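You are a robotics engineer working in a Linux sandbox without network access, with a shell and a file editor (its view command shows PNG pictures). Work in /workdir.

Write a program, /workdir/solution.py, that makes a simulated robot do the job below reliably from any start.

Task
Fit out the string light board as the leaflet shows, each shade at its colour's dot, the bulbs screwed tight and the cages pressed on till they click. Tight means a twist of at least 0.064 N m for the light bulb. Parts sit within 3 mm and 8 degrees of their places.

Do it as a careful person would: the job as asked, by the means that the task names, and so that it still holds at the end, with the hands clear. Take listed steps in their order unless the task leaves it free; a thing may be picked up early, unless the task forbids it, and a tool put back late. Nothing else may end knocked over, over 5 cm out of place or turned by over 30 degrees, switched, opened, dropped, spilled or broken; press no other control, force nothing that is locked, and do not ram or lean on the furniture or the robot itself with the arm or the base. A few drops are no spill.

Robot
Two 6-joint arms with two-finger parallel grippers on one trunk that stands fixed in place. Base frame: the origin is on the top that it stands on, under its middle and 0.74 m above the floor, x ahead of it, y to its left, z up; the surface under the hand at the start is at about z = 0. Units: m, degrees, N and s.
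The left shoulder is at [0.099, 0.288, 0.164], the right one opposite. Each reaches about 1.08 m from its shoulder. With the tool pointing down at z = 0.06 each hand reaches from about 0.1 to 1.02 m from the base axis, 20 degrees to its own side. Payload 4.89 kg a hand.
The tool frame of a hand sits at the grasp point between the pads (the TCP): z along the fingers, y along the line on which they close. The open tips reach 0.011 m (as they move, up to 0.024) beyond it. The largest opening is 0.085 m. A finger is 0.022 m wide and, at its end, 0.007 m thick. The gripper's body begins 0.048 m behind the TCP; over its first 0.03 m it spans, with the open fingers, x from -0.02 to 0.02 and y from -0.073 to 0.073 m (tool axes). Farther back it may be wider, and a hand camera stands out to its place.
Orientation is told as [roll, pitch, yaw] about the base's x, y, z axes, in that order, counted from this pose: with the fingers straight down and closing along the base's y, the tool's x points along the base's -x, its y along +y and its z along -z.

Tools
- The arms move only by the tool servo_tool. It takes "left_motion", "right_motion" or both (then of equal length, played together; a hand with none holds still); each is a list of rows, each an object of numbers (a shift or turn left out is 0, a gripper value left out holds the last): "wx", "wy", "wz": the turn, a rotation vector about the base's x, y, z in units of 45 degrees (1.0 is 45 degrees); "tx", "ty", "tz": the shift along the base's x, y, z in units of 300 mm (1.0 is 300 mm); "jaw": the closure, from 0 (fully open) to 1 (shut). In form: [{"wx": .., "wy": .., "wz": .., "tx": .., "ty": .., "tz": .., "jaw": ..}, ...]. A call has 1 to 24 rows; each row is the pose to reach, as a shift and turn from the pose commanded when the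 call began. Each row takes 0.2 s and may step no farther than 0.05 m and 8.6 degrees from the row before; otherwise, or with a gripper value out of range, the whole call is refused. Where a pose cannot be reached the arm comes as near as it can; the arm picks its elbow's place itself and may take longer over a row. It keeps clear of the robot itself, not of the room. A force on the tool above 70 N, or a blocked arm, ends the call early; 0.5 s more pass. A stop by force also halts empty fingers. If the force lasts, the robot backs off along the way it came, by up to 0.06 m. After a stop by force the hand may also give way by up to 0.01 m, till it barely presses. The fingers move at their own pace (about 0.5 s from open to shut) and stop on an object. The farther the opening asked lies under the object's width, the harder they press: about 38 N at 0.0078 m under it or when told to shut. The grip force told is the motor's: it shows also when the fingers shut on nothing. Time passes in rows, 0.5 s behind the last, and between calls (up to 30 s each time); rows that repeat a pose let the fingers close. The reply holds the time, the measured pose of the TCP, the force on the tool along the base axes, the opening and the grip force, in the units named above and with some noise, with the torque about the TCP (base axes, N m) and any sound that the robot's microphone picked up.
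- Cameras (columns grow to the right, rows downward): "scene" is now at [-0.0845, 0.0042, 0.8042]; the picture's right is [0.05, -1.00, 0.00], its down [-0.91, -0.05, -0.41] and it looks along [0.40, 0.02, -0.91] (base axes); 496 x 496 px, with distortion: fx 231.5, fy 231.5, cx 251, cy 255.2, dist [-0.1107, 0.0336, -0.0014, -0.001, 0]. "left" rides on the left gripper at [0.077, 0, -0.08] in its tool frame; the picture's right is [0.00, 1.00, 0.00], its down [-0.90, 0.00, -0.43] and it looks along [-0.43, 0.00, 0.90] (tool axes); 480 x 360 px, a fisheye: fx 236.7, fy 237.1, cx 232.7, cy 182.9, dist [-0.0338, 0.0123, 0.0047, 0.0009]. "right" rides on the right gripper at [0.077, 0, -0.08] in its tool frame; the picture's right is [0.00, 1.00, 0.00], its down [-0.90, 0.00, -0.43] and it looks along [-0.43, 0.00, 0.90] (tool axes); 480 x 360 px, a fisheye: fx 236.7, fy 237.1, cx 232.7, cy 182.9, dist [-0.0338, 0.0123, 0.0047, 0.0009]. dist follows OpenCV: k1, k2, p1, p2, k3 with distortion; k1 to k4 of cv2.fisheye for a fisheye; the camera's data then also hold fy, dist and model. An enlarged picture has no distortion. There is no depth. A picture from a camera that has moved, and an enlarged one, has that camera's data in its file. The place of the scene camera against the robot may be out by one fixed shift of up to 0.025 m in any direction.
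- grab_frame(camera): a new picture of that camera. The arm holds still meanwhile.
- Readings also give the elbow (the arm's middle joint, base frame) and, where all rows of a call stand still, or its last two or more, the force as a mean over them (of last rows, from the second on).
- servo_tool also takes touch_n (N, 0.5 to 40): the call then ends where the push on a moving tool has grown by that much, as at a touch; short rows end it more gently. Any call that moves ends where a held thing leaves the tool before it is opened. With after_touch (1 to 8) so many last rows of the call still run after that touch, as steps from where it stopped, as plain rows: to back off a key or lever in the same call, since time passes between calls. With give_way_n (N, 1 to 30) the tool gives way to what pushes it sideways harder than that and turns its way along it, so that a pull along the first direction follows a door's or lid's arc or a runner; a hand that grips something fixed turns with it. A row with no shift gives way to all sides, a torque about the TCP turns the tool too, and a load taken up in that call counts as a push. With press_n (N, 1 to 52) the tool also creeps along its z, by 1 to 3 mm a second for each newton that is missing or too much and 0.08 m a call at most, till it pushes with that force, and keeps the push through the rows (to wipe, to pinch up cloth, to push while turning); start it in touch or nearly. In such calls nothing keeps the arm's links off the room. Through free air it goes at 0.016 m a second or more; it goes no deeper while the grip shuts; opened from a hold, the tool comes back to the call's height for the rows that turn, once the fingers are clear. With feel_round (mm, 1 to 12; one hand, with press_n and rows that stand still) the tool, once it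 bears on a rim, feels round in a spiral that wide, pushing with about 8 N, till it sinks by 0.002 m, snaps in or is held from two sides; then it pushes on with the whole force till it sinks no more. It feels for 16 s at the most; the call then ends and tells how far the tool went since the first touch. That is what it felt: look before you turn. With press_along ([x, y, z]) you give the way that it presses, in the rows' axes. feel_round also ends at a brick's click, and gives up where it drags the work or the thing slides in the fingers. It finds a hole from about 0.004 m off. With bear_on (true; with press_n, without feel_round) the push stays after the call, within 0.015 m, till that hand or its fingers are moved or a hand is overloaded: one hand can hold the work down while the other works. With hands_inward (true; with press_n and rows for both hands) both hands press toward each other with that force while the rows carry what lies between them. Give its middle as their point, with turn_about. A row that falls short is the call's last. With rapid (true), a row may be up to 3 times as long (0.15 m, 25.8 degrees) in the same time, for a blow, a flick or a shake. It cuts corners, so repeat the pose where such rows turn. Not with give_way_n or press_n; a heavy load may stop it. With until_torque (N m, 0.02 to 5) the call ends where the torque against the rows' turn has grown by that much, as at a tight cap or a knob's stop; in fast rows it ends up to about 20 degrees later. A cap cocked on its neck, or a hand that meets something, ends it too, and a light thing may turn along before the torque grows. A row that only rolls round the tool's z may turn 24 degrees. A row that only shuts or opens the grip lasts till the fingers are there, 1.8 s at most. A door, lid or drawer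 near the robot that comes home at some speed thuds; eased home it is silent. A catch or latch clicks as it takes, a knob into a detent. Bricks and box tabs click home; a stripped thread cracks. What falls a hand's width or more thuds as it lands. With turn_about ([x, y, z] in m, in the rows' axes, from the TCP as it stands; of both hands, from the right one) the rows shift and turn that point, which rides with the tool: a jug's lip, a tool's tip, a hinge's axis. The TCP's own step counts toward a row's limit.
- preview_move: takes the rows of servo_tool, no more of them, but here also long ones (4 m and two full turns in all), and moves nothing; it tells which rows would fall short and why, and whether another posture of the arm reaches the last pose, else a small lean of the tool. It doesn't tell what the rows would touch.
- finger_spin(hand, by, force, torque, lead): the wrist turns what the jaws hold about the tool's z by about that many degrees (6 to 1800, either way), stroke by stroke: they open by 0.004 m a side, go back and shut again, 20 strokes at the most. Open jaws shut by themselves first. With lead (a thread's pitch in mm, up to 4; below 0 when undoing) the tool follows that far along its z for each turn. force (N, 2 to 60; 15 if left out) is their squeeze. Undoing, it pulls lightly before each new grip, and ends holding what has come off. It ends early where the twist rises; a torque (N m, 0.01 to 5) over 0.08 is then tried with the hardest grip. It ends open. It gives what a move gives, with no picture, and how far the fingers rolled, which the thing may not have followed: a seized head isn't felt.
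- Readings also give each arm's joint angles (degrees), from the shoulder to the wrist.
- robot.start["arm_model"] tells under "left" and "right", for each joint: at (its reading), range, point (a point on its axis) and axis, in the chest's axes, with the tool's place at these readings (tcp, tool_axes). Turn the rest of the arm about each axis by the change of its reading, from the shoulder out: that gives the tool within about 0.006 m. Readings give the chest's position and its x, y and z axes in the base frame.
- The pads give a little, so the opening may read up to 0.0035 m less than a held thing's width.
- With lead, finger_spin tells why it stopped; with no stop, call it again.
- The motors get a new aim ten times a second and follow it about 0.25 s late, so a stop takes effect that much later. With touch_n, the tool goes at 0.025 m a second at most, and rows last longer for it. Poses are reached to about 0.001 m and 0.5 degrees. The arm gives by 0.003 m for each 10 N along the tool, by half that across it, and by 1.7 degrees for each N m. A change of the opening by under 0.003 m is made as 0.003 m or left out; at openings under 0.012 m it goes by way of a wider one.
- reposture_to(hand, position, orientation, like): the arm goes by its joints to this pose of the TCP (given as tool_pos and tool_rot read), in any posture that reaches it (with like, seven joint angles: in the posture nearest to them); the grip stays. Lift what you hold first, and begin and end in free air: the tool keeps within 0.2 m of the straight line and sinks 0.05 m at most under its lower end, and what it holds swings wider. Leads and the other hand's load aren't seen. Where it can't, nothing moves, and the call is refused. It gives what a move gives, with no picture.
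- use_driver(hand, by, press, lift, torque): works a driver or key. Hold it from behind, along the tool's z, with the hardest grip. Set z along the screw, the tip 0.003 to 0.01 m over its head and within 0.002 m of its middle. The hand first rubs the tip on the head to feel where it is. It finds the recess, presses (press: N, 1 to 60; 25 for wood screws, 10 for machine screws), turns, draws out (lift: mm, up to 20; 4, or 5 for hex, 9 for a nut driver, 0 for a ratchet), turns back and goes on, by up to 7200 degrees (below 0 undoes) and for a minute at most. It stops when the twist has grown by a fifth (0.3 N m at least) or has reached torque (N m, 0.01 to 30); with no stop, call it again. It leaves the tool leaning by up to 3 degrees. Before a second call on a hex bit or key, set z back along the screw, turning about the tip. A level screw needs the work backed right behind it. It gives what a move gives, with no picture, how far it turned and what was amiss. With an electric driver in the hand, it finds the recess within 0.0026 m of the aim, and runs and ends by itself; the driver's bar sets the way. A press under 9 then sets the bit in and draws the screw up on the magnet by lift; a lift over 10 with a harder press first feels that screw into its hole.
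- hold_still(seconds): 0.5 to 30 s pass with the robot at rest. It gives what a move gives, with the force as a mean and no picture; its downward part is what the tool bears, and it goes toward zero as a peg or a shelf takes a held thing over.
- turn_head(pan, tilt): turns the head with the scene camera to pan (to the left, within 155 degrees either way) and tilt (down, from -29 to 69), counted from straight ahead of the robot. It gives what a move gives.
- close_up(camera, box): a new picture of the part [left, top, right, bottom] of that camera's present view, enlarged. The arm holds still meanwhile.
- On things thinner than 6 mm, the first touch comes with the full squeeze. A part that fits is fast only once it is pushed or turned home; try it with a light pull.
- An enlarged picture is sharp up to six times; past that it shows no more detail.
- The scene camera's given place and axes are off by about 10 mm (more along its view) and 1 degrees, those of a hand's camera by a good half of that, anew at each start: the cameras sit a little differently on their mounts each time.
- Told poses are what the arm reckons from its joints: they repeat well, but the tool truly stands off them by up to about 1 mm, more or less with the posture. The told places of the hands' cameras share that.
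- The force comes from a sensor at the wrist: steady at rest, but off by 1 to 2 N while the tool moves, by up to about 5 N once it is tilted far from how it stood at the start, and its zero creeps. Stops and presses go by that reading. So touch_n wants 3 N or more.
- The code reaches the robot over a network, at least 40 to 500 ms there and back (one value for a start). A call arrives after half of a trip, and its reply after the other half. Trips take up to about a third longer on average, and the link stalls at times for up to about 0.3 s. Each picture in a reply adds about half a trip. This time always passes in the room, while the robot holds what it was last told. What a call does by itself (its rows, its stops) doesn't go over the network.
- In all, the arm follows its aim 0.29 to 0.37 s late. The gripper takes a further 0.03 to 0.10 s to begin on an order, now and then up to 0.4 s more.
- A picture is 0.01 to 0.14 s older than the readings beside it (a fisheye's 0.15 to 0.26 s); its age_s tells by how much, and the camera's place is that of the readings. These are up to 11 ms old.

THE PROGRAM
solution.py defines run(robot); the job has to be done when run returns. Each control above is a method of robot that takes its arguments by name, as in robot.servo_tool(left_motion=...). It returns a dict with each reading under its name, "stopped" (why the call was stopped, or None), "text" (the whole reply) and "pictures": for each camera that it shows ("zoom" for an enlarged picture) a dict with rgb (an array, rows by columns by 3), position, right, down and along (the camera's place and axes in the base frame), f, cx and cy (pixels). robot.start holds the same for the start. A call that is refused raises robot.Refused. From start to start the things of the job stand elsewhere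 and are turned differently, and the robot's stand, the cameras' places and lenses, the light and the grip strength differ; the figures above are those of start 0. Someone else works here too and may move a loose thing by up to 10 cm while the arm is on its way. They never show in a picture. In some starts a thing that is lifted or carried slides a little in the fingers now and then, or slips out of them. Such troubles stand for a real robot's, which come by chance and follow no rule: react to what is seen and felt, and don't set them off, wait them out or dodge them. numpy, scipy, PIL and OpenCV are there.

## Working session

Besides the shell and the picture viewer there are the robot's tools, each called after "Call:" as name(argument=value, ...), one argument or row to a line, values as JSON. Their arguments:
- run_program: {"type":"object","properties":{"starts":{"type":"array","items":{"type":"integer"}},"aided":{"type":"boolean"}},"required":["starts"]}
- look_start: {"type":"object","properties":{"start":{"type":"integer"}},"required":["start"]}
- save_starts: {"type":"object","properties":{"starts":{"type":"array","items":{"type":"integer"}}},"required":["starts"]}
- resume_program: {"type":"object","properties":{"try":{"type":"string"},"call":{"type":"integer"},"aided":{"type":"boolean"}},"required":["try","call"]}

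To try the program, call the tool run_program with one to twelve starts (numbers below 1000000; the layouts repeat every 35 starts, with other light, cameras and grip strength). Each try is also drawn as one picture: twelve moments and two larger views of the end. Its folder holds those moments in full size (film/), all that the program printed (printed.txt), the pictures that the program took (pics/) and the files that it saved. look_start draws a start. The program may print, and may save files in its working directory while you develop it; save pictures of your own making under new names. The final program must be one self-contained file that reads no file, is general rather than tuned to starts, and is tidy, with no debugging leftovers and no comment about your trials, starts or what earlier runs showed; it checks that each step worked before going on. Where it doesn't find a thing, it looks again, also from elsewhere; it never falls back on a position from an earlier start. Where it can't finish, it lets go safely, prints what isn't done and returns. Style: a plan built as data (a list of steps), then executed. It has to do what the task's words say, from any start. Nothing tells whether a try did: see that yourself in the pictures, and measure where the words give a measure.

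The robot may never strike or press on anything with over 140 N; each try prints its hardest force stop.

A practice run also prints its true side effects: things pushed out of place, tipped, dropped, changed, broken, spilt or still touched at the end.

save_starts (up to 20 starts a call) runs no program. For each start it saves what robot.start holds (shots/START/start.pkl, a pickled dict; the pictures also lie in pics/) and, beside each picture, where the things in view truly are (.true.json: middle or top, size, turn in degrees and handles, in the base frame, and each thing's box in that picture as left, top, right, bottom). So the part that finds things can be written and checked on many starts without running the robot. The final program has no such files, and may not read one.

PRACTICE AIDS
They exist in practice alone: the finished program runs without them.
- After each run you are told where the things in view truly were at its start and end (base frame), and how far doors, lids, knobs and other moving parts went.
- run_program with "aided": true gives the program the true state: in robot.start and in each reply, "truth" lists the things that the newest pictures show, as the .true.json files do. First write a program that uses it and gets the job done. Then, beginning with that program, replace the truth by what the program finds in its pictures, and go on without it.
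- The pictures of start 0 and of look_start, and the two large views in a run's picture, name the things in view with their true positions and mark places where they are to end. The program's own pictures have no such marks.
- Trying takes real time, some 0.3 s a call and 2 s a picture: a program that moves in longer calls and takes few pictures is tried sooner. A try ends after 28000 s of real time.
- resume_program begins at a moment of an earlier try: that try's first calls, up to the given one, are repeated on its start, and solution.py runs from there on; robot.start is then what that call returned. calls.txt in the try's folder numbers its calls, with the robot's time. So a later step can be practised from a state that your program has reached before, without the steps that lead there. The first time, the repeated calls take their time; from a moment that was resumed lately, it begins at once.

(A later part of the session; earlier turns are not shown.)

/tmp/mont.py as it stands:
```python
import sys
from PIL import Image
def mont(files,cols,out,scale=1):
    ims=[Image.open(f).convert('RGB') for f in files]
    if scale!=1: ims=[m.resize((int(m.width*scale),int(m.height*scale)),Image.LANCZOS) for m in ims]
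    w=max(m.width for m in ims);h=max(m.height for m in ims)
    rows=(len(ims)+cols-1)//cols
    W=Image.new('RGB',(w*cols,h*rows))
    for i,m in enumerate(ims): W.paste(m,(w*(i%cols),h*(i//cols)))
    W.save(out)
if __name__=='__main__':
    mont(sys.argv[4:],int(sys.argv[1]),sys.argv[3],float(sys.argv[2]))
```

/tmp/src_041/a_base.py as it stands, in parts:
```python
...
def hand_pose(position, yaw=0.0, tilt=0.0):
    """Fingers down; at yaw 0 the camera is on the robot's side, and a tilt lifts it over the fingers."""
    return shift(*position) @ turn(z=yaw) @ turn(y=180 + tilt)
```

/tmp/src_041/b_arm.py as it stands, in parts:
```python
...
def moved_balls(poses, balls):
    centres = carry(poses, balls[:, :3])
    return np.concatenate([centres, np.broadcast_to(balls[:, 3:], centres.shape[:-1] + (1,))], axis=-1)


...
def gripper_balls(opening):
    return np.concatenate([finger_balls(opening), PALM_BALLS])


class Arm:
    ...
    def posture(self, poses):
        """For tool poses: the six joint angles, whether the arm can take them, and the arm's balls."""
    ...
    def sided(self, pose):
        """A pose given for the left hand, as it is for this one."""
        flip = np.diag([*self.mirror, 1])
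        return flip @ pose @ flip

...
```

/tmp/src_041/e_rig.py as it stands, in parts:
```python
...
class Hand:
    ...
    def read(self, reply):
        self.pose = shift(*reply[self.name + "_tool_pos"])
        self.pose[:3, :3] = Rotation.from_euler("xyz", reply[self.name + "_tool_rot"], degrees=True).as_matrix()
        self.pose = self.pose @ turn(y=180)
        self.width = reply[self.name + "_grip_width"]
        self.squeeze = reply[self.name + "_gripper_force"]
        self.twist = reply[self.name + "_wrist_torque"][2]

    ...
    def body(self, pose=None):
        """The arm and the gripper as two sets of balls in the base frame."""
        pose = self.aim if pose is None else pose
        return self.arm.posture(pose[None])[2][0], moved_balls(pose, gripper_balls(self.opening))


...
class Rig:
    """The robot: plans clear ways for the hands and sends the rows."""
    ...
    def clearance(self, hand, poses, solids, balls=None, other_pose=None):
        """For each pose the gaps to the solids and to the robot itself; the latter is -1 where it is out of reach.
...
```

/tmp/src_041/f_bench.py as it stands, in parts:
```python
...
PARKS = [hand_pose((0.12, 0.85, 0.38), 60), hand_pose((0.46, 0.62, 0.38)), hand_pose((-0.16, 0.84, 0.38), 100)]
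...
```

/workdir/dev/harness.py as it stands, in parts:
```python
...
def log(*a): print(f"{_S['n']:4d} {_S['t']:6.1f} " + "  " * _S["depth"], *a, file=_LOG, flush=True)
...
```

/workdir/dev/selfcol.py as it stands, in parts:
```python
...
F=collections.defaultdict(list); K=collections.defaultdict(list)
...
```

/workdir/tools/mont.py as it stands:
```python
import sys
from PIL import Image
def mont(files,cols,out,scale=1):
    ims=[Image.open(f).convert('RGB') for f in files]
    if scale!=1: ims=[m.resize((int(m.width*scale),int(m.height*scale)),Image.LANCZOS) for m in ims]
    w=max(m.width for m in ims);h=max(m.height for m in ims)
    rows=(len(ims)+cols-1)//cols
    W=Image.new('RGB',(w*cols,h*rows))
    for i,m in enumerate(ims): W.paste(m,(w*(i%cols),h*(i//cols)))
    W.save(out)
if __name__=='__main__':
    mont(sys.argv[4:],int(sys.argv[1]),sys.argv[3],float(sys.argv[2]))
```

```bash
cd /workdir; grep -n -B14 -A12 "passed its limit" runs/041_start31/log.txt | head -40 | cut -c1-190; echo; head -75 runs/041_start29/log.txt | cut -c1-130 | tail -50
```

```text
62-  63  123.5    loose blue (191,-289,8) tilt0
63-  63  123.5    loose pink (188,366,8) tilt0
64-  63  123.5  === step 0
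65-  63  123.5  put_on ring 0
66-  63  123.5    fetch 
67-  63  123.5      pick left part(201,22,4) tilt0 gap47.3 open54 cost0.0 cpu1.3
68-  64  145.0      . L 5r (201.5,21.8,90.1) (0,-0,-170) w54.4 g0.1 F(-0.7,-0.2,0.0) Tz0.010   
69-  64  145.0      sight_part 
70-  65  145.0        fit ring sup1.00 at(201.0,21.9,4.3) tilt1.5 moved(-0.0,-0.1,0.3) 
71-  65  145.0      pick left part(201,22,4) tilt0 gap47.4 open54 cost0.0 cpu0.1
72-  66  146.8      . L 1r (201.5,21.8,90.1) (-0,-0,-170) w54.4 g0.0 F(-0.5,-0.2,-0.2) Tz0.020   
73-  66  146.8      close_on 
74-  67  148.0        . L 1r (200.4,21.9,90.2) (-0,-0,-170) w54.4 g0.1 F(-0.5,-0.7,-0.5) Tz0.020   
75-  68  151.6        . L 2r (200.7,21.9,25.1) (-0,-0,-170) w54.4 g0.1 F(-0.7,0.9,-0.2) Tz0.010 {'touch_n': 6}  
76:  69  152.8        . L 3r (200.8,22.8,25.2) (-0,0,-170) w26.5 g1.8 F(0.0,1.3,2.6) Tz0.030  stopped in row 1 (left hand): the force on the tool passed its limit a 
77:  69  152.8        SETBACK stopped in row 1 (left hand): the force on the tool passed its limit at 70 N (the readings are from after the stop); the commanded pose is now the measured one
78-  69  152.8  recover 
79-  70  154.5    . L 3r (200.6,22.6,25.2) (-0,-0,-170) w40.0 g0.1 F(0.0,0.4,0.4) Tz0.010   
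80-  71  156.8    . L 6r (200.5,22.8,75.0) (-0,-0,-170) w40.0 g0.0 F(-0.4,0.6,-0.4) Tz-0.010   
81-  71  156.8  put_on ring 0
82-  71  156.8    fetch 
83-  71  156.8      pick left part(276,-37,4) tilt0 gap25.3 open54 cost0.0 cpu1.1
84-  72  159.9      . L 5r (276.2,-37.1,90.4) (0,0,-170) w54.0 g0.1 F(-0.7,0.4,-0.3) Tz0.000   
85-  72  159.9      sight_part 
86-  73  159.9        fit ring sup1.00 at(276.0,-37.6,4.0) tilt1.5 moved(0.0,-0.6,-0.0) 
87-  73  159.9      pick left part(276,-38,4) tilt0 gap24.7 open54 cost0.0 cpu0.1
88-  74  161.9      . L 1r (276.2,-37.1,90.4) (0,0,-170) w54.0 g0.0 F(-0.8,0.6,-0.3) Tz-0.010   
89-  74  161.9      close_on 

  42   75.9      . R 24r (291.9,-476.8,149.9) (0,-0,-166) w85.2 g0.0 F(0.2,0.7,0.1) Tz0.000   
  43   78.0      . R 6r (291.8,-476.8,150.4) (0,-0,170) w85.2 g0.0 F(0.4,0.0,0.4) Tz0.020   
  44   78.0      cal n7 agreed0.66 board(369.1,-456.5) corr(6.8,4.8,-2.4)(-0.26,-0.16,0.52)
  44   78.0      cal n7 agreed0.76 board(369.1,-455.8) corr(4.4,4.4,-4.4)(-0.40,0.56,0.07)
  44   78.0    calibrate 
  45   84.9      . R 24r (119.9,-850.5,380.6) (0,0,-60) w85.2 g0.0 F(-0.3,0.3,0.0) Tz0.000   
  46   86.1      . R 2r (120.0,-850.4,380.5) (-0,0,-60) w85.2 g0.0 F(-0.2,0.3,-0.1) Tz0.000   
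  47   95.9      . L 24r (318.5,-110.4,205.8) (0,-0,-11) w85.2 g0.0 F(-0.2,0.3,0.2) Tz0.010   
  48   98.0      . L 9r (303.3,-347.6,161.9) (0,0,-3) w85.2 g0.1 F(0.1,0.2,0.0) Tz0.000   
  48   98.0      SETBACK the left arm fell short
  48   98.0  recover 
  49   99.2    . L 6r (303.4,-347.6,180.2) (0,0,-3) w85.2 g0.2 F(0.0,0.5,-0.4) Tz-0.010   
  49   99.2  survey 
  50  104.7    . L 19r (419.8,419.4,339.6) (0,15,0) w85.2 g0.0 F(-0.7,0.2,-0.9) Tz0.010   
  52  107.1    . L 6r (520.5,260.1,359.6) (-0,15,-0) w85.2 g0.1 F(-0.8,0.3,-1.0) Tz0.020   
  54  109.4    . L 6r (420.3,119.6,340.4) (0,15,-0) w85.2 g0.1 F(-0.5,0.5,-1.0) Tz0.020   
  56  111.7    . L 6r (280.0,120.9,279.9) (-0,25,-0) w85.2 g0.1 F(-1.0,0.3,-1.7) Tz0.030   
  58  114.3    . L 7r (329.4,329.8,279.8) (0,30,0) w85.2 g0.1 F(-1.9,0.7,-1.8) Tz0.060   
  60  118.4    . L 15r (120.4,850.0,380.3) (-0,0,60) w85.2 g0.1 F(0.2,0.0,-0.2) Tz0.000   
  61  121.5    . R 11r (319.9,-599.3,319.1) (0,25,0) w85.2 g0.1 F(-0.2,0.4,-0.6) Tz0.030   
  63  124.0    . R 7r (419.9,-420.6,340.3) (0,15,0) w85.2 g0.1 F(0.3,0.4,0.0) Tz0.030   
  65  126.4    . R 6r (520.0,-259.3,359.9) (0,15,0) w85.2 g0.1 F(0.3,0.5,-0.3) Tz0.030   
  67  128.7    . R 6r (420.3,-120.6,340.2) (0,15,0) w85.2 g0.1 F(0.4,0.1,-0.2) Tz0.010   
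  69  131.0    . R 6r (279.5,-120.0,280.2) (-0,25,0) w85.2 g0.1 F(0.7,0.8,-0.9) Tz0.050   
  71  133.6    . R 7r (330.2,-329.9,279.6) (0,30,-0) w85.2 g0.1 F(0.4,1.1,-1.0) Tz0.090   
  72  133.6    calibrate 
  73  139.7      . R 15r (119.8,-849.7,379.9) (-0,0,-60) w85.2 g0.1 F(0.4,-0.4,-0.3) Tz0.020   
  74  149.6      . L 24r (318.0,-110.1,205.0) (0,-0,-11) w85.2 g0.0 F(-0.5,0.1,-0.2) Tz0.010   
  75  151.7      . L 9r (303.4,-348.1,161.9) (0,-0,-4) w85.2 g0.0 F(-0.1,0.5,0.1) Tz0.000   
  75  151.7      SETBACK the left arm fell short
  75  151.7  recover 
  76  152.9    . L 6r (303.4,-348.1,179.0) (0,-0,-4) w85.2 g0.0 F(0.4,-0.1,0.0) Tz-0.010   
  76  152.9    stand_clear 
  77  158.8      . L 24r (204.9,616.3,340.9) (0,0,65) w85.2 g0.1 F(-0.2,0.3,0.0) Tz0.000   
  78  161.2      . L 8r (120.0,849.9,380.1) (0,0,60) w85.2 g0.0 F(0.1,0.2,-0.1) Tz0.000   
  78  161.2    survey 
  79  164.3      . R 11r (320.3,-600.5,320.1) (0,25,0) w85.2 g0.1 F(0.7,0.5,-0.6) Tz0.040   
  81  166.9      . R 7r (420.2,-420.0,340.1) (-0,15,-0) w85.2 g0.0 F(0.1,0.8,-0.5) Tz0.020   
  83  169.2      . R 6r (519.4,-259.7,360.2) (0,15,0) w85.2 g0.1 F(0.4,0.7,-0.8) Tz0.040   
  85  171.6      . R 6r (420.6,-120.2,340.2) (0,15,-0) w85.2 g0.1 F(0.4,0.7,-0.3) Tz0.030   
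  87  173.9      . R 6r (280.2,-120.1,279.7) (0,25,0) w85.2 g0.0 F(0.9,0.9,-1.0) Tz0.060   
  89  176.4      . R 7r (329.4,-329.8,280.1) (0,30,0) w85.2 g0.1 F(0.6,1.1,-1.5) Tz0.090   
  91  180.6      . R 15r (120.3,-849.8,379.5) (-0,0,-60) w85.2 g0.0 F(0.2,0.7,0.0) Tz0.020   
  92  183.7      . L 11r (319.8,599.7,320.0) (0,25,-0) w85.2 g0.1 F(-1.5,0.3,-1.4) Tz0.030   
  94  186.2      . L 7r (419.7,420.4,340.1) (-0,15,-0) w85.2 g0.1 F(-0.6,0.6,-1.0) Tz0.040   
  96  188.6      . L 6r (519.7,259.7,359.8) (0,15,0) w85.2 g0.1 F(-0.9,0.2,-1.1) Tz0.020   
  98  191.1      . L 6r (420.6,120.1,340.2) (0,15,-0) w85.2 g0.1 F(-0.8,0.3,-1.0) Tz0.020   
 100  193.5      . L 6r (280.0,120.1,279.4) (-0,25,0) w85.2 g0.0 F(-1.4,0.4,-1.2) Tz0.040   
 102  196.0      . L 7r (330.2,330.0,280.7) (-0,30,-0) w85.2 g0.1 F(-2.0,0.2,-1.7) Tz0.030   
 103  196.0      calibrate 
```

```bash
cd /workdir && python3 tools/mont.py 3 1 /tmp/m.png runs/042_start29/pics/000_scene.png runs/042_start29/pics/000_left.png runs/042_start29/pics/000_right.png runs/043_start65/pics/000_scene.png runs/043_start65/pics/000_left.png runs/043_start65/pics/000_right.png; cat runs/042_start29/pics/000_scene*.json | head -c 1500; ls runs/042_start29 runs/042_start29/pics
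```

```text
{"position": [-0.0891, -0.0465, 0.8112], "right": [-0.5486, -0.8361, 0.0], "down": [-0.7317, 0.4801, -0.4839], "along": [0.4046, -0.2655, -0.8751], "f": 269.8, "cx": 251.0, "cy": 255.2, "fy": 269.8, "dist": [-0.1107, 0.0336, -0.0014, -0.001, 0], "model": "radial", "age_s": 0.134}runs/042_start29:
pics

runs/042_start29/pics:
000_left.json
000_left.png
000_right.json
000_right.png
000_scene.json
000_scene.png
```

View /tmp/m.png

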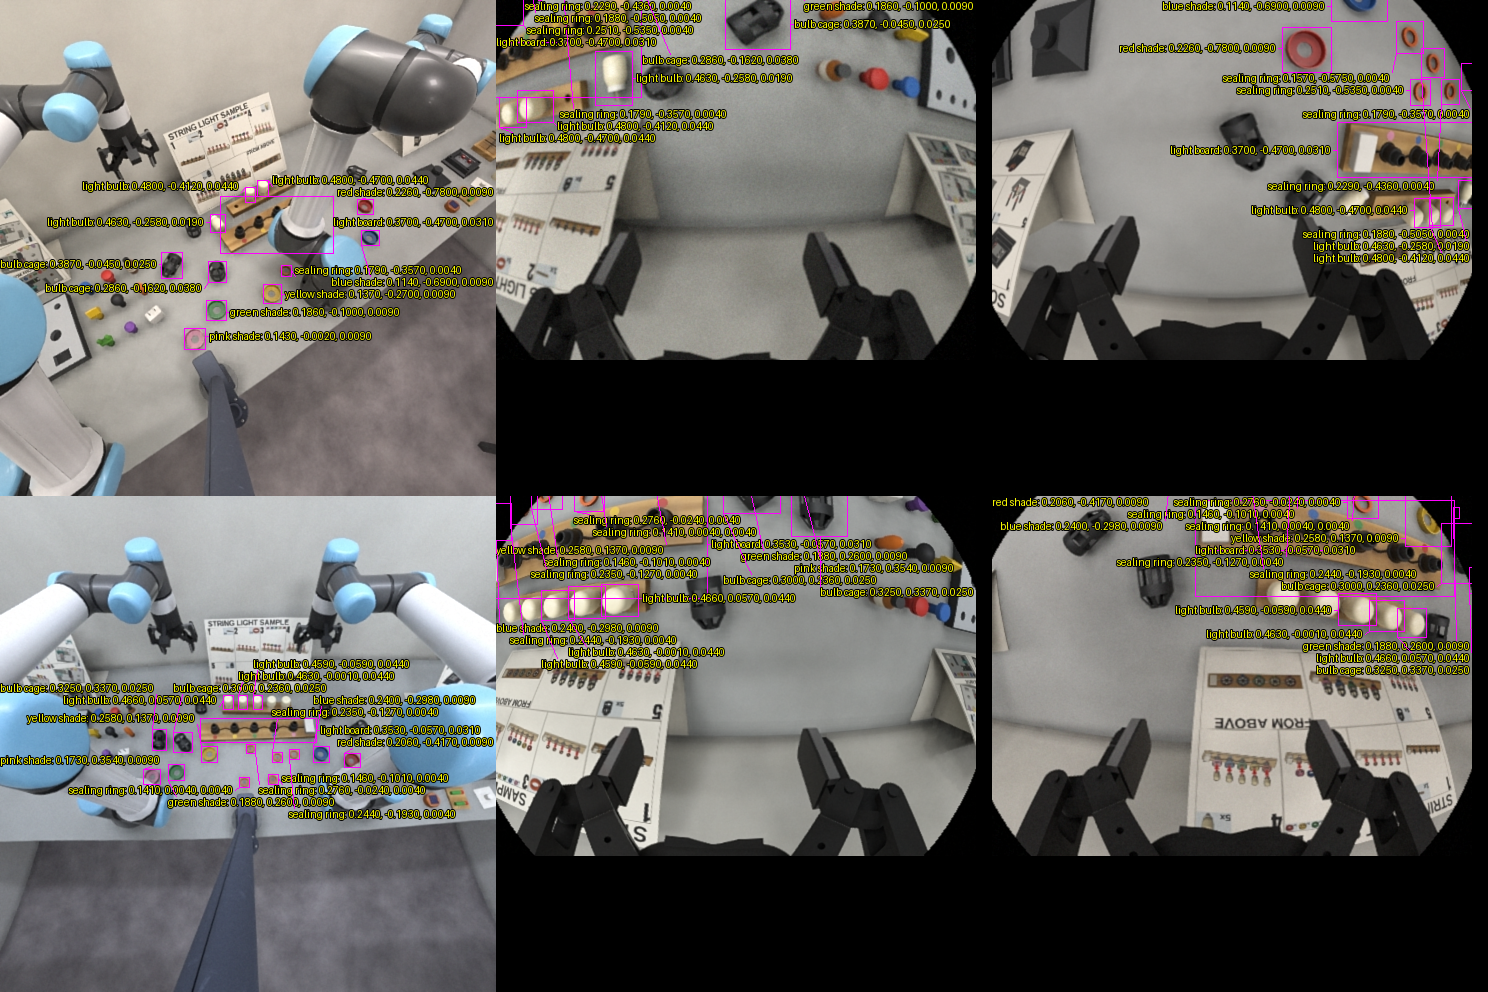

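View /workdir/runs/041_start29/film.png

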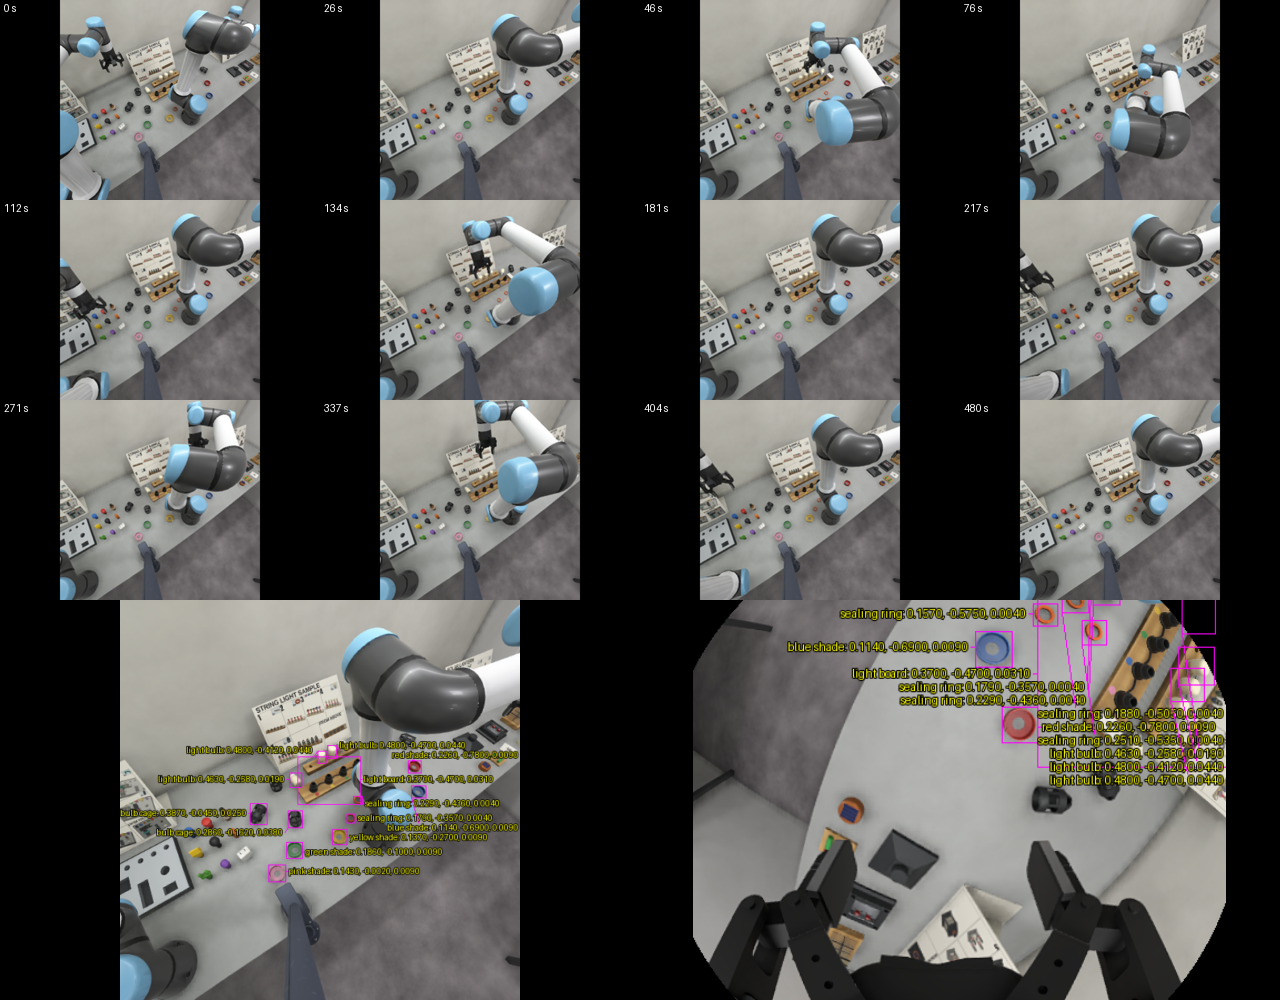

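```bash
cd /workdir && sed -n '46,50p' runs/041_start29/calls.txt | cut -c1-300; cat > /tmp/t12.py <<'E'
import re,glob,numpy as np
R=[]
for d in sorted(glob.glob('runs/03[247]_*')+glob.glob('runs/041_*')):
    try: L=open(d+'/log.txt').read().split('\n')
    except: continue
    kind=None
    for i,l in enumerate(L):
        m=re.search(r'put_on (\w+)',l)
        if m: kind=m[1]
        if l.strip().endswith('close_on') and kind in('ring','red','yellow','green','blue','pink'):
            rows=[x for x in L[i+1:i+5] if re.search(r'\. [LR] ',x)]
            g=[x for x in rows if ' 3r ' in x and 'touch' not in x]
            t=[x for x in rows if 'touch' in x]
            if not g or not t: continue
            f=lambda x:np.array(eval(re.search(r'F(\(.*?\))',x)[1])); z=eval(re.search(r'r (\(.*?\))',g[0])[1])[2]
            rot=eval(re.findall(r'(\(.*?\))',g[0])[1])
            R.append((kind=='ring',g[0].split('. ')[1][0]=='L',f(g[0])[2]-f(t[0])[2],z,np.hypot(rot[0],rot[1]),d[5:],'asked' in t[0] or 'changed' in t[0]))
for ring in (1,0):
  for left in (1,0):
    a=np.array([r[2:5] for r in R if r[0]==ring and r[1]==left and r[4]<3])
    print('ring' if ring else 'shade','L' if left else 'R',len(a),'dFz pct',np.percentile(a[:,0],[5,25,50,75,95,100]).round(1),'z',np.percentile(a[:,1],[0,5,50,95]).round(1))
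print(sorted([(round(r[2],1),r[3],round(r[4]),r[0],r[5]) for r in R])[-8:], sum(r[6] for r in R))
E
python3 /tmp/t12.py; sed -n 1,40p dev/selfcol.py | cut -c1-200; sed -n 90,112p runs/041_start31/log.txt | cut -c1-150
```

```text
46 86.1 s servo_tool
47 95.9 s servo_tool
48 98.0 s servo_tool
49 99.2 s servo_tool
50 104.7 s servo_tool
ring L 190 dFz pct [-0.3  0.2  0.8  1.9  2.9  3.7] z [24.5 24.9 25.6 26.5]
ring R 55 dFz pct [-0.2  0.1  0.6  1.6  2.9  4.4] z [24.6 24.8 25.7 26.5]
shade L 86 dFz pct [-0.5 -0.1  0.2  0.5  2.6  3.2] z [22.1 22.6 23.3 23.9]
shade R 89 dFz pct [-0.3 -0.1  0.1  0.5  2.3  3.5] z [22.3 22.7 23.3 23.8]
[(np.float64(3.3), 25.8, 0, True, '032_start70'), (np.float64(3.4), 27.2, 0, True, '034_start108'), (np.float64(3.5), 23.5, 0, False, '034_start119'), (np.float64(3.5), 24.9, 15, False, '041_start28'), (np.float64(3.7), 26.8, 0, True, '032_start81'), (np.float64(3.9), 25.6, 30, False, '041_start26'), (np.float64(4.0), 24.9, 30, False, '032_start83'), (np.float64(4.4), 27.6, 0, True, '041_start192')] 1
exec(open('dev/lib.py').read())
import re,collections
class R: 
    start=pickle.load(open('shots/0/start.pkl','rb'))
rig=Rig(R)
names=['foot']*3+['sh']*3+['up']*10+['elb']*3+['fore']*10+['w1']*3+['w2']*3+['fing']*len(finger_balls(0))+['palm']*3+['w3']*(len(PALM_BALLS)-5)+['cam']*2
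F=collections.defaultdict(list); K=collections.defaultdict(list)
for s in range(12):
    D=pickle.load(open(f'runs/010_start{s}/data.pkl','rb'))
    for hn,P,oa,text in D['prev']:
        h=rig.hands[hn=='right']; rig.other(h).aim=oa
        m=re.search(r'row (\d+): ([^;]*); short by ([\d.]+)',text)
        k=int(m.group(1))-1 if m else len(P)
        def near(p):
            b=h.body(p); o=rig.other(h).body()
            G=np.linalg.norm(b[:,None,:3]-o[None,:,:3],axis=-1)-b[:,None,3]-o[None,:,3]; i,j=np.unravel_index(G.argmin(),G.shape)
            pd=distances(b[:,:3],HEAD_POST)-b[:,3]
            O=np.linalg.norm(b[31:,None,:3]-b[None,:16,:3],axis=-1)-b[31:,None,3]-b[None,:16,3]; a,c=np.unravel_index(O.argmin(),O.shape)
            return [(G.min(),names[i]+'-o.'+names[j]),(pd.min(),names[pd.argmin()]+'-post'),(O.min(),names[a+31]+'-own.'+names[c])]
        for p in P[8:k]:
            for g,n in near(p): K[n].append(g)
        if m and 'meet' in m.group(2) and k>=8:
            N=near(P[k]); g,n=N[0] if 'other' in m.group(2) else min(N,key=lambda a:a[0]+(0.025 if 'post' in a[1] else 0)); F[n].append(g)
for n in sorted(F): print(n,len(F[n]),'fail max',np.round(np.sort(F[n])[-3:]*1e3),'ok min',np.round(np.sort(K[n])[:3]*1e3))
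  75  163.1        . L 1r (276.3,-38.1,90.7) (0,0,-170) w54.0 g0.1 F(-0.8,0.4,0.1) Tz0.000   
  76  166.7        . L 2r (275.9,-38.3,25.2) (0,0,-170) w54.0 g0.0 F(-0.2,0.6,0.5) Tz0.010 {'touch_n': 6}  
  77  168.7        . L 3r (275.8,-38.3,25.5) (0,0,-170) w21.2 g5.6 F(-0.8,0.6,1.1) Tz0.010   
  78  170.2      . L 3r (275.5,-37.8,70.2) (0,0,-170) w21.2 g5.1 F(0.2,-0.1,-1.2) Tz0.000   
  78  170.2    line_up 
  79  176.3      . L 24r (355.9,78.3,124.8) (0,0,-28) w21.2 g6.1 F(-0.1,0.8,-0.6) Tz0.000   
  80  178.8      . L 8r (371.3,100.4,94.3) (0,0,-0) w21.2 g5.6 F(-0.4,-0.6,-0.3) Tz0.010   
  81  178.8      fit board sup0.98 moved(0.6,0.3) 0.03deg
  81  178.8      sight_load 
  81  178.8        fit ring sup0.94 at(372.1,101.0,73.5) tilt0.0 moved(1.1,0.6,0.7) 
  81  178.8      grasp (-0.8,0.0,20.8) (0.002,-0.000,-1.000) left corr (2.4,5.6,5.1)
  81  178.8      fit board sup0.98 moved(0.0,-0.6) 0.00deg
  81  178.8      home_in (370.9,100.2,86.8)
  82  180.9        . L 2r (371.3,100.2,87.3) (0,0,-0) w21.2 g5.3 F(0.2,0.7,0.3) Tz0.020   
  83  182.3        . L 2r (370.3,100.5,87.0) (0,0,-0) w21.2 g5.9 F(0.1,0.6,0.5) Tz0.020   
  84  183.6        . L 2r (371.4,100.2,86.4) (0,0,-0) w21.2 g6.3 F(-0.1,0.5,1.2) Tz0.010   
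  84  183.6    let_go 
  85  185.5      . L 3r (371.4,100.2,86.4) (0,0,0) w35.3 g0.1 F(0.6,0.5,0.3) Tz0.010   
  86  186.9      . L 2r (371.3,100.3,116.5) (0,0,0) w35.3 g0.1 F(-0.7,0.1,-0.4) Tz-0.010   
  86  186.9    inspect 
  87  188.6      . L 3r (371.5,100.1,103.0) (-0,-0,0) w35.3 g0.0 F(-0.6,0.7,0.6) Tz0.010   
  88  188.6      fit board sup0.98 moved(-0.3,-0.0) 0.01deg
  88  188.6    sits ring 0
```

```bash
cd /workdir && grep -E "pick |fit ring" runs/041_start31/log.txt | head -28 | cut -c1-120; for s in 21 23 142; do grep -B7 -m1 "didn't find" runs/037_start$s/log.txt | cut -c1-150; done; grep -h "stopped in row\|passed its" runs/0[2-4]*/log.txt | grep -c "passed its"; sed -n 69,70p runs/041_start31/calls.txt
```

```text
  63  123.5      pick left part(201,22,4) tilt0 gap47.3 open54 cost0.0 cpu1.3
  65  145.0        fit ring sup1.00 at(201.0,21.9,4.3) tilt1.5 moved(-0.0,-0.1,0.3) 
  65  145.0      pick left part(201,22,4) tilt0 gap47.4 open54 cost0.0 cpu0.1
  71  156.8      pick left part(276,-37,4) tilt0 gap25.3 open54 cost0.0 cpu1.1
  73  159.9        fit ring sup1.00 at(276.0,-37.6,4.0) tilt1.5 moved(0.0,-0.6,-0.0) 
  73  159.9      pick left part(276,-38,4) tilt0 gap24.7 open54 cost0.0 cpu0.1
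  81  178.8        fit ring sup0.94 at(372.1,101.0,73.5) tilt0.0 moved(1.1,0.6,0.7) 
  88  188.6      fit ring sup0.81 at(371.3,100.2,49.3) tilt0.1 moved(-0.0,0.0,0.2) 
  88  188.6      pick left part(201,22,4) tilt0 gap33.1 open54 cost0.0 cpu0.8
  90  192.2        fit ring sup1.00 at(203.0,22.6,4.2) tilt1.4 moved(2.2,0.7,0.2) 
  90  192.2      pick left part(203,23,4) tilt0 gap35.3 open54 cost0.0 cpu0.1
  97  206.3        fit ring sup0.96 at(370.9,22.4,74.2) tilt0.2 moved(-0.7,0.0,1.3) 
 102  213.3      fit ring sup0.23 at(371.9,22.6,51.4) tilt0.0 moved(0.4,0.3,2.3) 
 102  213.3      fit ring sup0.62 at(371.6,24.8,62.8) tilt27.1 moved(0.1,2.5,13.7) 
 112  238.3      fit ring sup0.83 at(370.9,21.2,49.3) tilt0.1 moved(-0.5,-1.1,0.3) 
 112  238.3      pick left part(182,-153,4) tilt0 gap54.9 open54 cost0.0 cpu0.5
 114  242.1        fit ring sup1.00 at(184.4,-153.1,4.1) tilt1.3 moved(2.4,-0.1,0.1) 
 114  242.1      pick left part(184,-153,4) tilt0 gap52.5 open54 cost0.0 cpu0.1
 121  256.3        fit ring sup0.84 at(371.2,-55.7,74.0) tilt0.1 moved(-0.6,-0.1,1.1) 
 128  266.1      fit ring sup0.19 at(372.0,-55.7,51.5) tilt0.0 moved(0.5,-0.0,2.5) 
 128  266.1      fit ring sup0.63 at(371.4,-53.9,58.9) tilt24.3 moved(-0.2,1.7,9.9) 
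 138  291.6      fit ring sup0.83 at(371.1,-55.9,49.6) tilt0.1 moved(-0.4,-0.6,0.5) 
 138  291.6      pick right part(270,-176,4) tilt0 gap24.1 open54 cost0.0 cpu0.7
 143  309.7        fit ring sup1.00 at(271.4,-176.1,3.8) tilt1.4 moved(1.4,-0.1,-0.2) 
 143  309.7      pick right part(271,-176,4) tilt0 gap22.7 open54 cost0.0 cpu0.1
 150  324.7        fit ring sup0.71 at(371.9,-132.5,74.5) tilt0.2 moved(-0.1,0.9,0.9) 
 155  331.5      fit ring sup0.24 at(371.4,-132.5,52.1) tilt0.0 moved(0.6,0.6,3.1) 
 155  331.5      fit ring sup0.61 at(371.0,-131.2,56.6) tilt26.5 moved(0.3,1.9,7.5) 
 120  259.6      pick right part(257,-29,4) tilt0 gap37.8 open54 cost0.0 cpu0.1
 121  260.9      . R 1r (256.0,-29.6,89.9) (0,0,2) w53.9 g0.0 F(0.5,0.3,-0.5) Tz0.020   
 121  260.9      close_on 
 122  261.9        . R 1r (256.9,-29.9,90.1) (0,0,2) w53.9 g0.0 F(0.8,0.4,-0.6) Tz0.020   
 123  265.3        . R 2r (256.7,-29.2,25.4) (0,0,2) w53.9 g0.0 F(0.1,0.5,-0.4) Tz0.010 {'touch_n': 6}  
 124  266.9        . R 3r (256.6,-29.3,25.3) (0,-0,2) w22.0 g0.1 F(0.5,0.0,-0.4) Tz0.020   
 125  268.5        . R 3r (256.6,-29.3,25.3) (0,-0,2) w53.9 g0.0 F(0.3,0.0,-0.1) Tz0.020   
 125  268.5        SETBACK the fingers didn't find the ring
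 116  231.8      pick left part(259,-120,4) tilt0 gap33.3 open54 cost0.0 cpu0.1
 117  233.2      . L 1r (255.7,-120.2,90.0) (0,0,2) w54.8 g0.0 F(0.8,0.2,-0.4) Tz0.020   
 117  233.2      close_on 
 118  234.2        . L 1r (258.9,-119.3,90.1) (-0,0,2) w54.8 g0.0 F(0.2,0.1,-0.5) Tz0.020   
 119  237.6        . L 2r (258.8,-119.7,25.4) (-0,0,2) w54.8 g0.1 F(0.3,0.1,0.0) Tz0.030 {'touch_n': 6}  
 120  239.2        . L 3r (258.8,-119.7,25.3) (-0,0,2) w21.6 g0.0 F(0.3,-0.1,0.2) Tz0.030   
 121  240.8        . L 3r (258.8,-119.7,25.3) (-0,0,2) w54.8 g0.1 F(0.1,0.1,0.1) Tz0.040   
 121  240.8        SETBACK the fingers didn't find the ring
  80  156.5      pick left part(195,-30,4) tilt0 gap23.3 open54 cost0.0 cpu0.1
  81  158.0      . L 1r (193.3,-30.4,90.1) (0,-0,10) w54.0 g0.0 F(0.1,0.7,-1.2) Tz0.010   
  81  158.0      close_on 
  82  159.0        . L 1r (194.6,-30.6,90.3) (0,-0,10) w54.0 g0.0 F(-0.5,0.4,-0.8) Tz0.010   
  83  162.4        . L 2r (195.0,-30.0,25.4) (0,-0,10) w54.0 g0.1 F(-0.2,0.2,-0.2) Tz0.010 {'touch_n': 6}  
  84  164.0        . L 3r (195.0,-30.0,25.3) (0,-0,10) w22.0 g0.0 F(-0.2,-0.2,-0.1) Tz0.020   
  85  165.6        . L 3r (195.0,-30.0,25.2) (0,-0,10) w54.0 g0.1 F(-0.4,-0.1,-0.2) Tz0.010   
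  85  165.6        SETBACK the fingers didn't find the ring
2
69 152.8 s servo_tool
70 154.5 s servo_tool
```

```bash
cd /workdir && grep -l "passed its" runs/*/log.txt; grep -h -B3 "passed its" runs/0[0-3]*/log.txt | grep -v SETBACK | cut -c1-170 | head -24; cat > /tmp/t13.py <<'E'
exec(open('/workdir/dev/lib.py').read())
class R: start=pickle.load(open('shots/0/start.pkl','rb'))
rig=Rig(R); L,Rr=rig.hands
for park in PARKS:
  Rr.aim=Rr.arm.sided(park)
  for y in (-0.30,-0.3476,-0.38,-0.416):
    p=hand_pose((0.3033,y,0.1619),-3); j,able,arm=L.arm.posture(p[None]); oa,ot=Rr.body()
    b=np.concatenate([arm[0],moved_balls(p,gripper_balls(0.085))])
    G=np.linalg.norm(b[:,None,:3]-oa[None,:,:3],axis=-1)-b[:,None,3]-oa[None,:,3]; i,k=np.unravel_index(G.argmin(),G.shape)
    print(y,j[0].round(0),able,rig.clearance(L,p[None],[])[1].round(3),G.min().round(3),i,k,len(arm[0]))
E
python3 /tmp/t13.py
```

```text
runs/007_start0/log.txt
runs/013_start0/log.txt
runs/041_start31/log.txt
stopped in row 3 (right hand): the force on the tool changed by as much as was asked; the commanded pose now lies on the row's line, as far along as the tool got
   TXT ['t: 35.5', 'right_tool_pos: [0.2395, -0.1402, 0.0241]', 'right_tool_rot: [0.0, 0.0, 0.0]', 'right_wrist_force: [0.3, 0.4, 1.5]', 'right_mean force: [0.32, 0.4, 1.
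move right [ 0.24 -0.14  0.03] -> [0.2396, -0.1402, 0.0297] [0.0, 0.0, 0.0] F [-0.2, -0.1, -0.1] T [0.03, -0.03, -0.02] w 0.0 30.1 stop None [] t 37.0
move right [ 0.24 -0.14  0.  ] -> [0.2397, -0.1399, 0.0237] [-0.1, 0.1, 0.0] F [-0.2, 0.4, 0.5] T [-0.04, -0.01, -0.01] w 0.0 29.9 stop stopped in row 3 (right hand): the
--
chest axes: [[1.0, 0.0, 0.0], [0.0, 1.0, -0.0001], [0.0, 0.0001, 1.0]]
head pan, tilt: [3.2, 66.1]
stops so far: 1, the hardest at 70 N
stopped in row 3 (right hand): the force on the tool passed its limit at 70 N (the readings are from after the stop); the commanded pose is now the measured one
--
 174  327.2        . R 6r (419.5,-120.3,340.1) (0,15,-0) w85.1 g0.0 F(0.5,0.0,0.5) Tz0.030   
 176  329.3        . R 6r (280.0,-119.3,280.3) (-0,25,-0) w85.1 g0.0 F(0.4,-0.1,0.8) Tz0.020   
 178  331.6        . R 7r (330.1,-330.7,279.7) (0,30,0) w85.1 g0.0 F(0.6,0.1,0.7) Tz0.040   
 180  350.3        . R 10r (554.3,-461.8,375.5) (-0,22,-1) w85.1 g0.1 F(1.2,-0.3,-0.6) Tz-0.010  stopped in row 8 (right hand): the force on the tool passed its limit  
--
 536 1062.6        . R 6r (420.1,-120.3,340.3) (-0,15,-0) w85.1 g0.1 F(0.5,0.0,-0.1) Tz0.020   
 538 1064.8        . R 6r (280.0,-120.3,280.0) (0,25,0) w85.1 g0.0 F(0.5,-0.2,0.2) Tz0.030   
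 540 1067.1        . R 7r (329.3,-330.1,279.4) (0,30,-0) w85.1 g0.1 F(1.2,0.2,0.1) Tz0.050   
 542 1086.4        . R 10r (554.1,-462.0,375.9) (-0,22,-1) w85.1 g0.1 F(0.8,0.3,0.7) Tz0.040  stopped in row 8 (right hand): the force on the tool passed its limit  
-0.3 [ 61.  39.  65. 103.  90.  58.] [ True] [0.015] 0.045 34 11 35
-0.3476 [63. 46. 52. 98. 90. 60.] [ True] [-0.02] 0.01 76 8 35
-0.38 [64. 52. 42. 93. 90. 61.] [ True] [-0.048] -0.018 76 7 35
-0.416 [65. 60. 25. 86. 90. 62.] [ True] [-0.076] -0.046 76 7 35
-0.3 [ 61.  39.  65. 103.  90.  58.] [ True] [-0.028] 0.002 76 7 35
-0.3476 [63. 46. 52. 98. 90. 60.] [ True] [-0.024] 0.006 76 7 35
-0.38 [64. 52. 42. 93. 90. 61.] [ True] [-0.007] 0.023 76 7 35
-0.416 [65. 60. 25. 86. 90. 62.] [ True] [0.009] 0.039 31 10 35
-0.3 [ 61.  39.  65. 103.  90.  58.] [ True] [0.095] 0.125 76 2 35
-0.3476 [63. 46. 52. 98. 90. 60.] [ True] [0.07] 0.1 76 8 35
-0.38 [64. 52. 42. 93. 90. 61.] [ True] [0.04] 0.07 76 7 35
-0.416 [65. 60. 25. 86. 90. 62.] [ True] [0.008] 0.038 76 7 35
```

```bash
cd /workdir && cat > /tmp/t14.py <<'E'
import re,glob,numpy as np
R=[]
for d in sorted(glob.glob('runs/03[247]_*')+glob.glob('runs/041_*')):
    L=open(d+'/log.txt').read().split('\n')
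    for i,l in enumerate(L):
        if l.strip().endswith('stroke'):
            m=re.search(r'\. ([LR]) \d+r (\(.*?\))',L[i+1])
            if m:
                p=np.array(eval(m[2]))/1000; R.append((round(np.hypot(p[0]-0.06,p[1]-(0.42 if m[1]=='L' else -0.42)),3),m[1],d[5:]))
R=sorted(set(R)); print(R[:4],R[-8:])
E
python3 /tmp/t14.py; grep -n "TABLE_CENTRE\|TABLE_HALF\|SIDELINES" src/*.py | cut -c1-150
```

```text
[(np.float64(0.311), 'R', '032_start83'), (np.float64(0.318), 'R', '041_start28'), (np.float64(0.319), 'R', '041_start28'), (np.float64(0.32), 'R', '037_start153')] [(np.float64(0.707), 'L', '032_start79'), (np.float64(0.721), 'L', '037_start23'), (np.float64(0.722), 'L', '037_start23'), (np.float64(0.722), 'L', '041_start32'), (np.float64(0.731), 'L', '034_start119'), (np.float64(0.732), 'L', '034_start119'), (np.float64(0.752), 'L', '034_start108'), (np.float64(0.753), 'L', '034_start108')]
src/d_find.py:3:TABLE_CENTRE, TABLE_HALF = (0.33, 0.0), (0.34, 0.72)
src/d_find.py:56:def find_flat(views, blots, half, centre=TABLE_CENTRE, reach=(0.3, 0.45), pixel=0.004):
src/d_find.py:289:    points = grid(TABLE_CENTRE, TABLE_HALF, pixel, 0.8 * shape.half_length)
src/d_find.py:309:    points = grid(TABLE_CENTRE, TABLE_HALF, pixel, 0.008)
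src/e_rig.py:8:SIDELINES = [Solid(shift(0, y), (2, 0.5, 0.29), 0) for y in (1, -1)]
src/e_rig.py:122:            aside = gap_to(moved_balls(poses, hand.balls()), SIDELINES)
src/f_bench.py:67:        views = best_views(views, np.array([*TABLE_CENTRE, 0]), 6) or views
```

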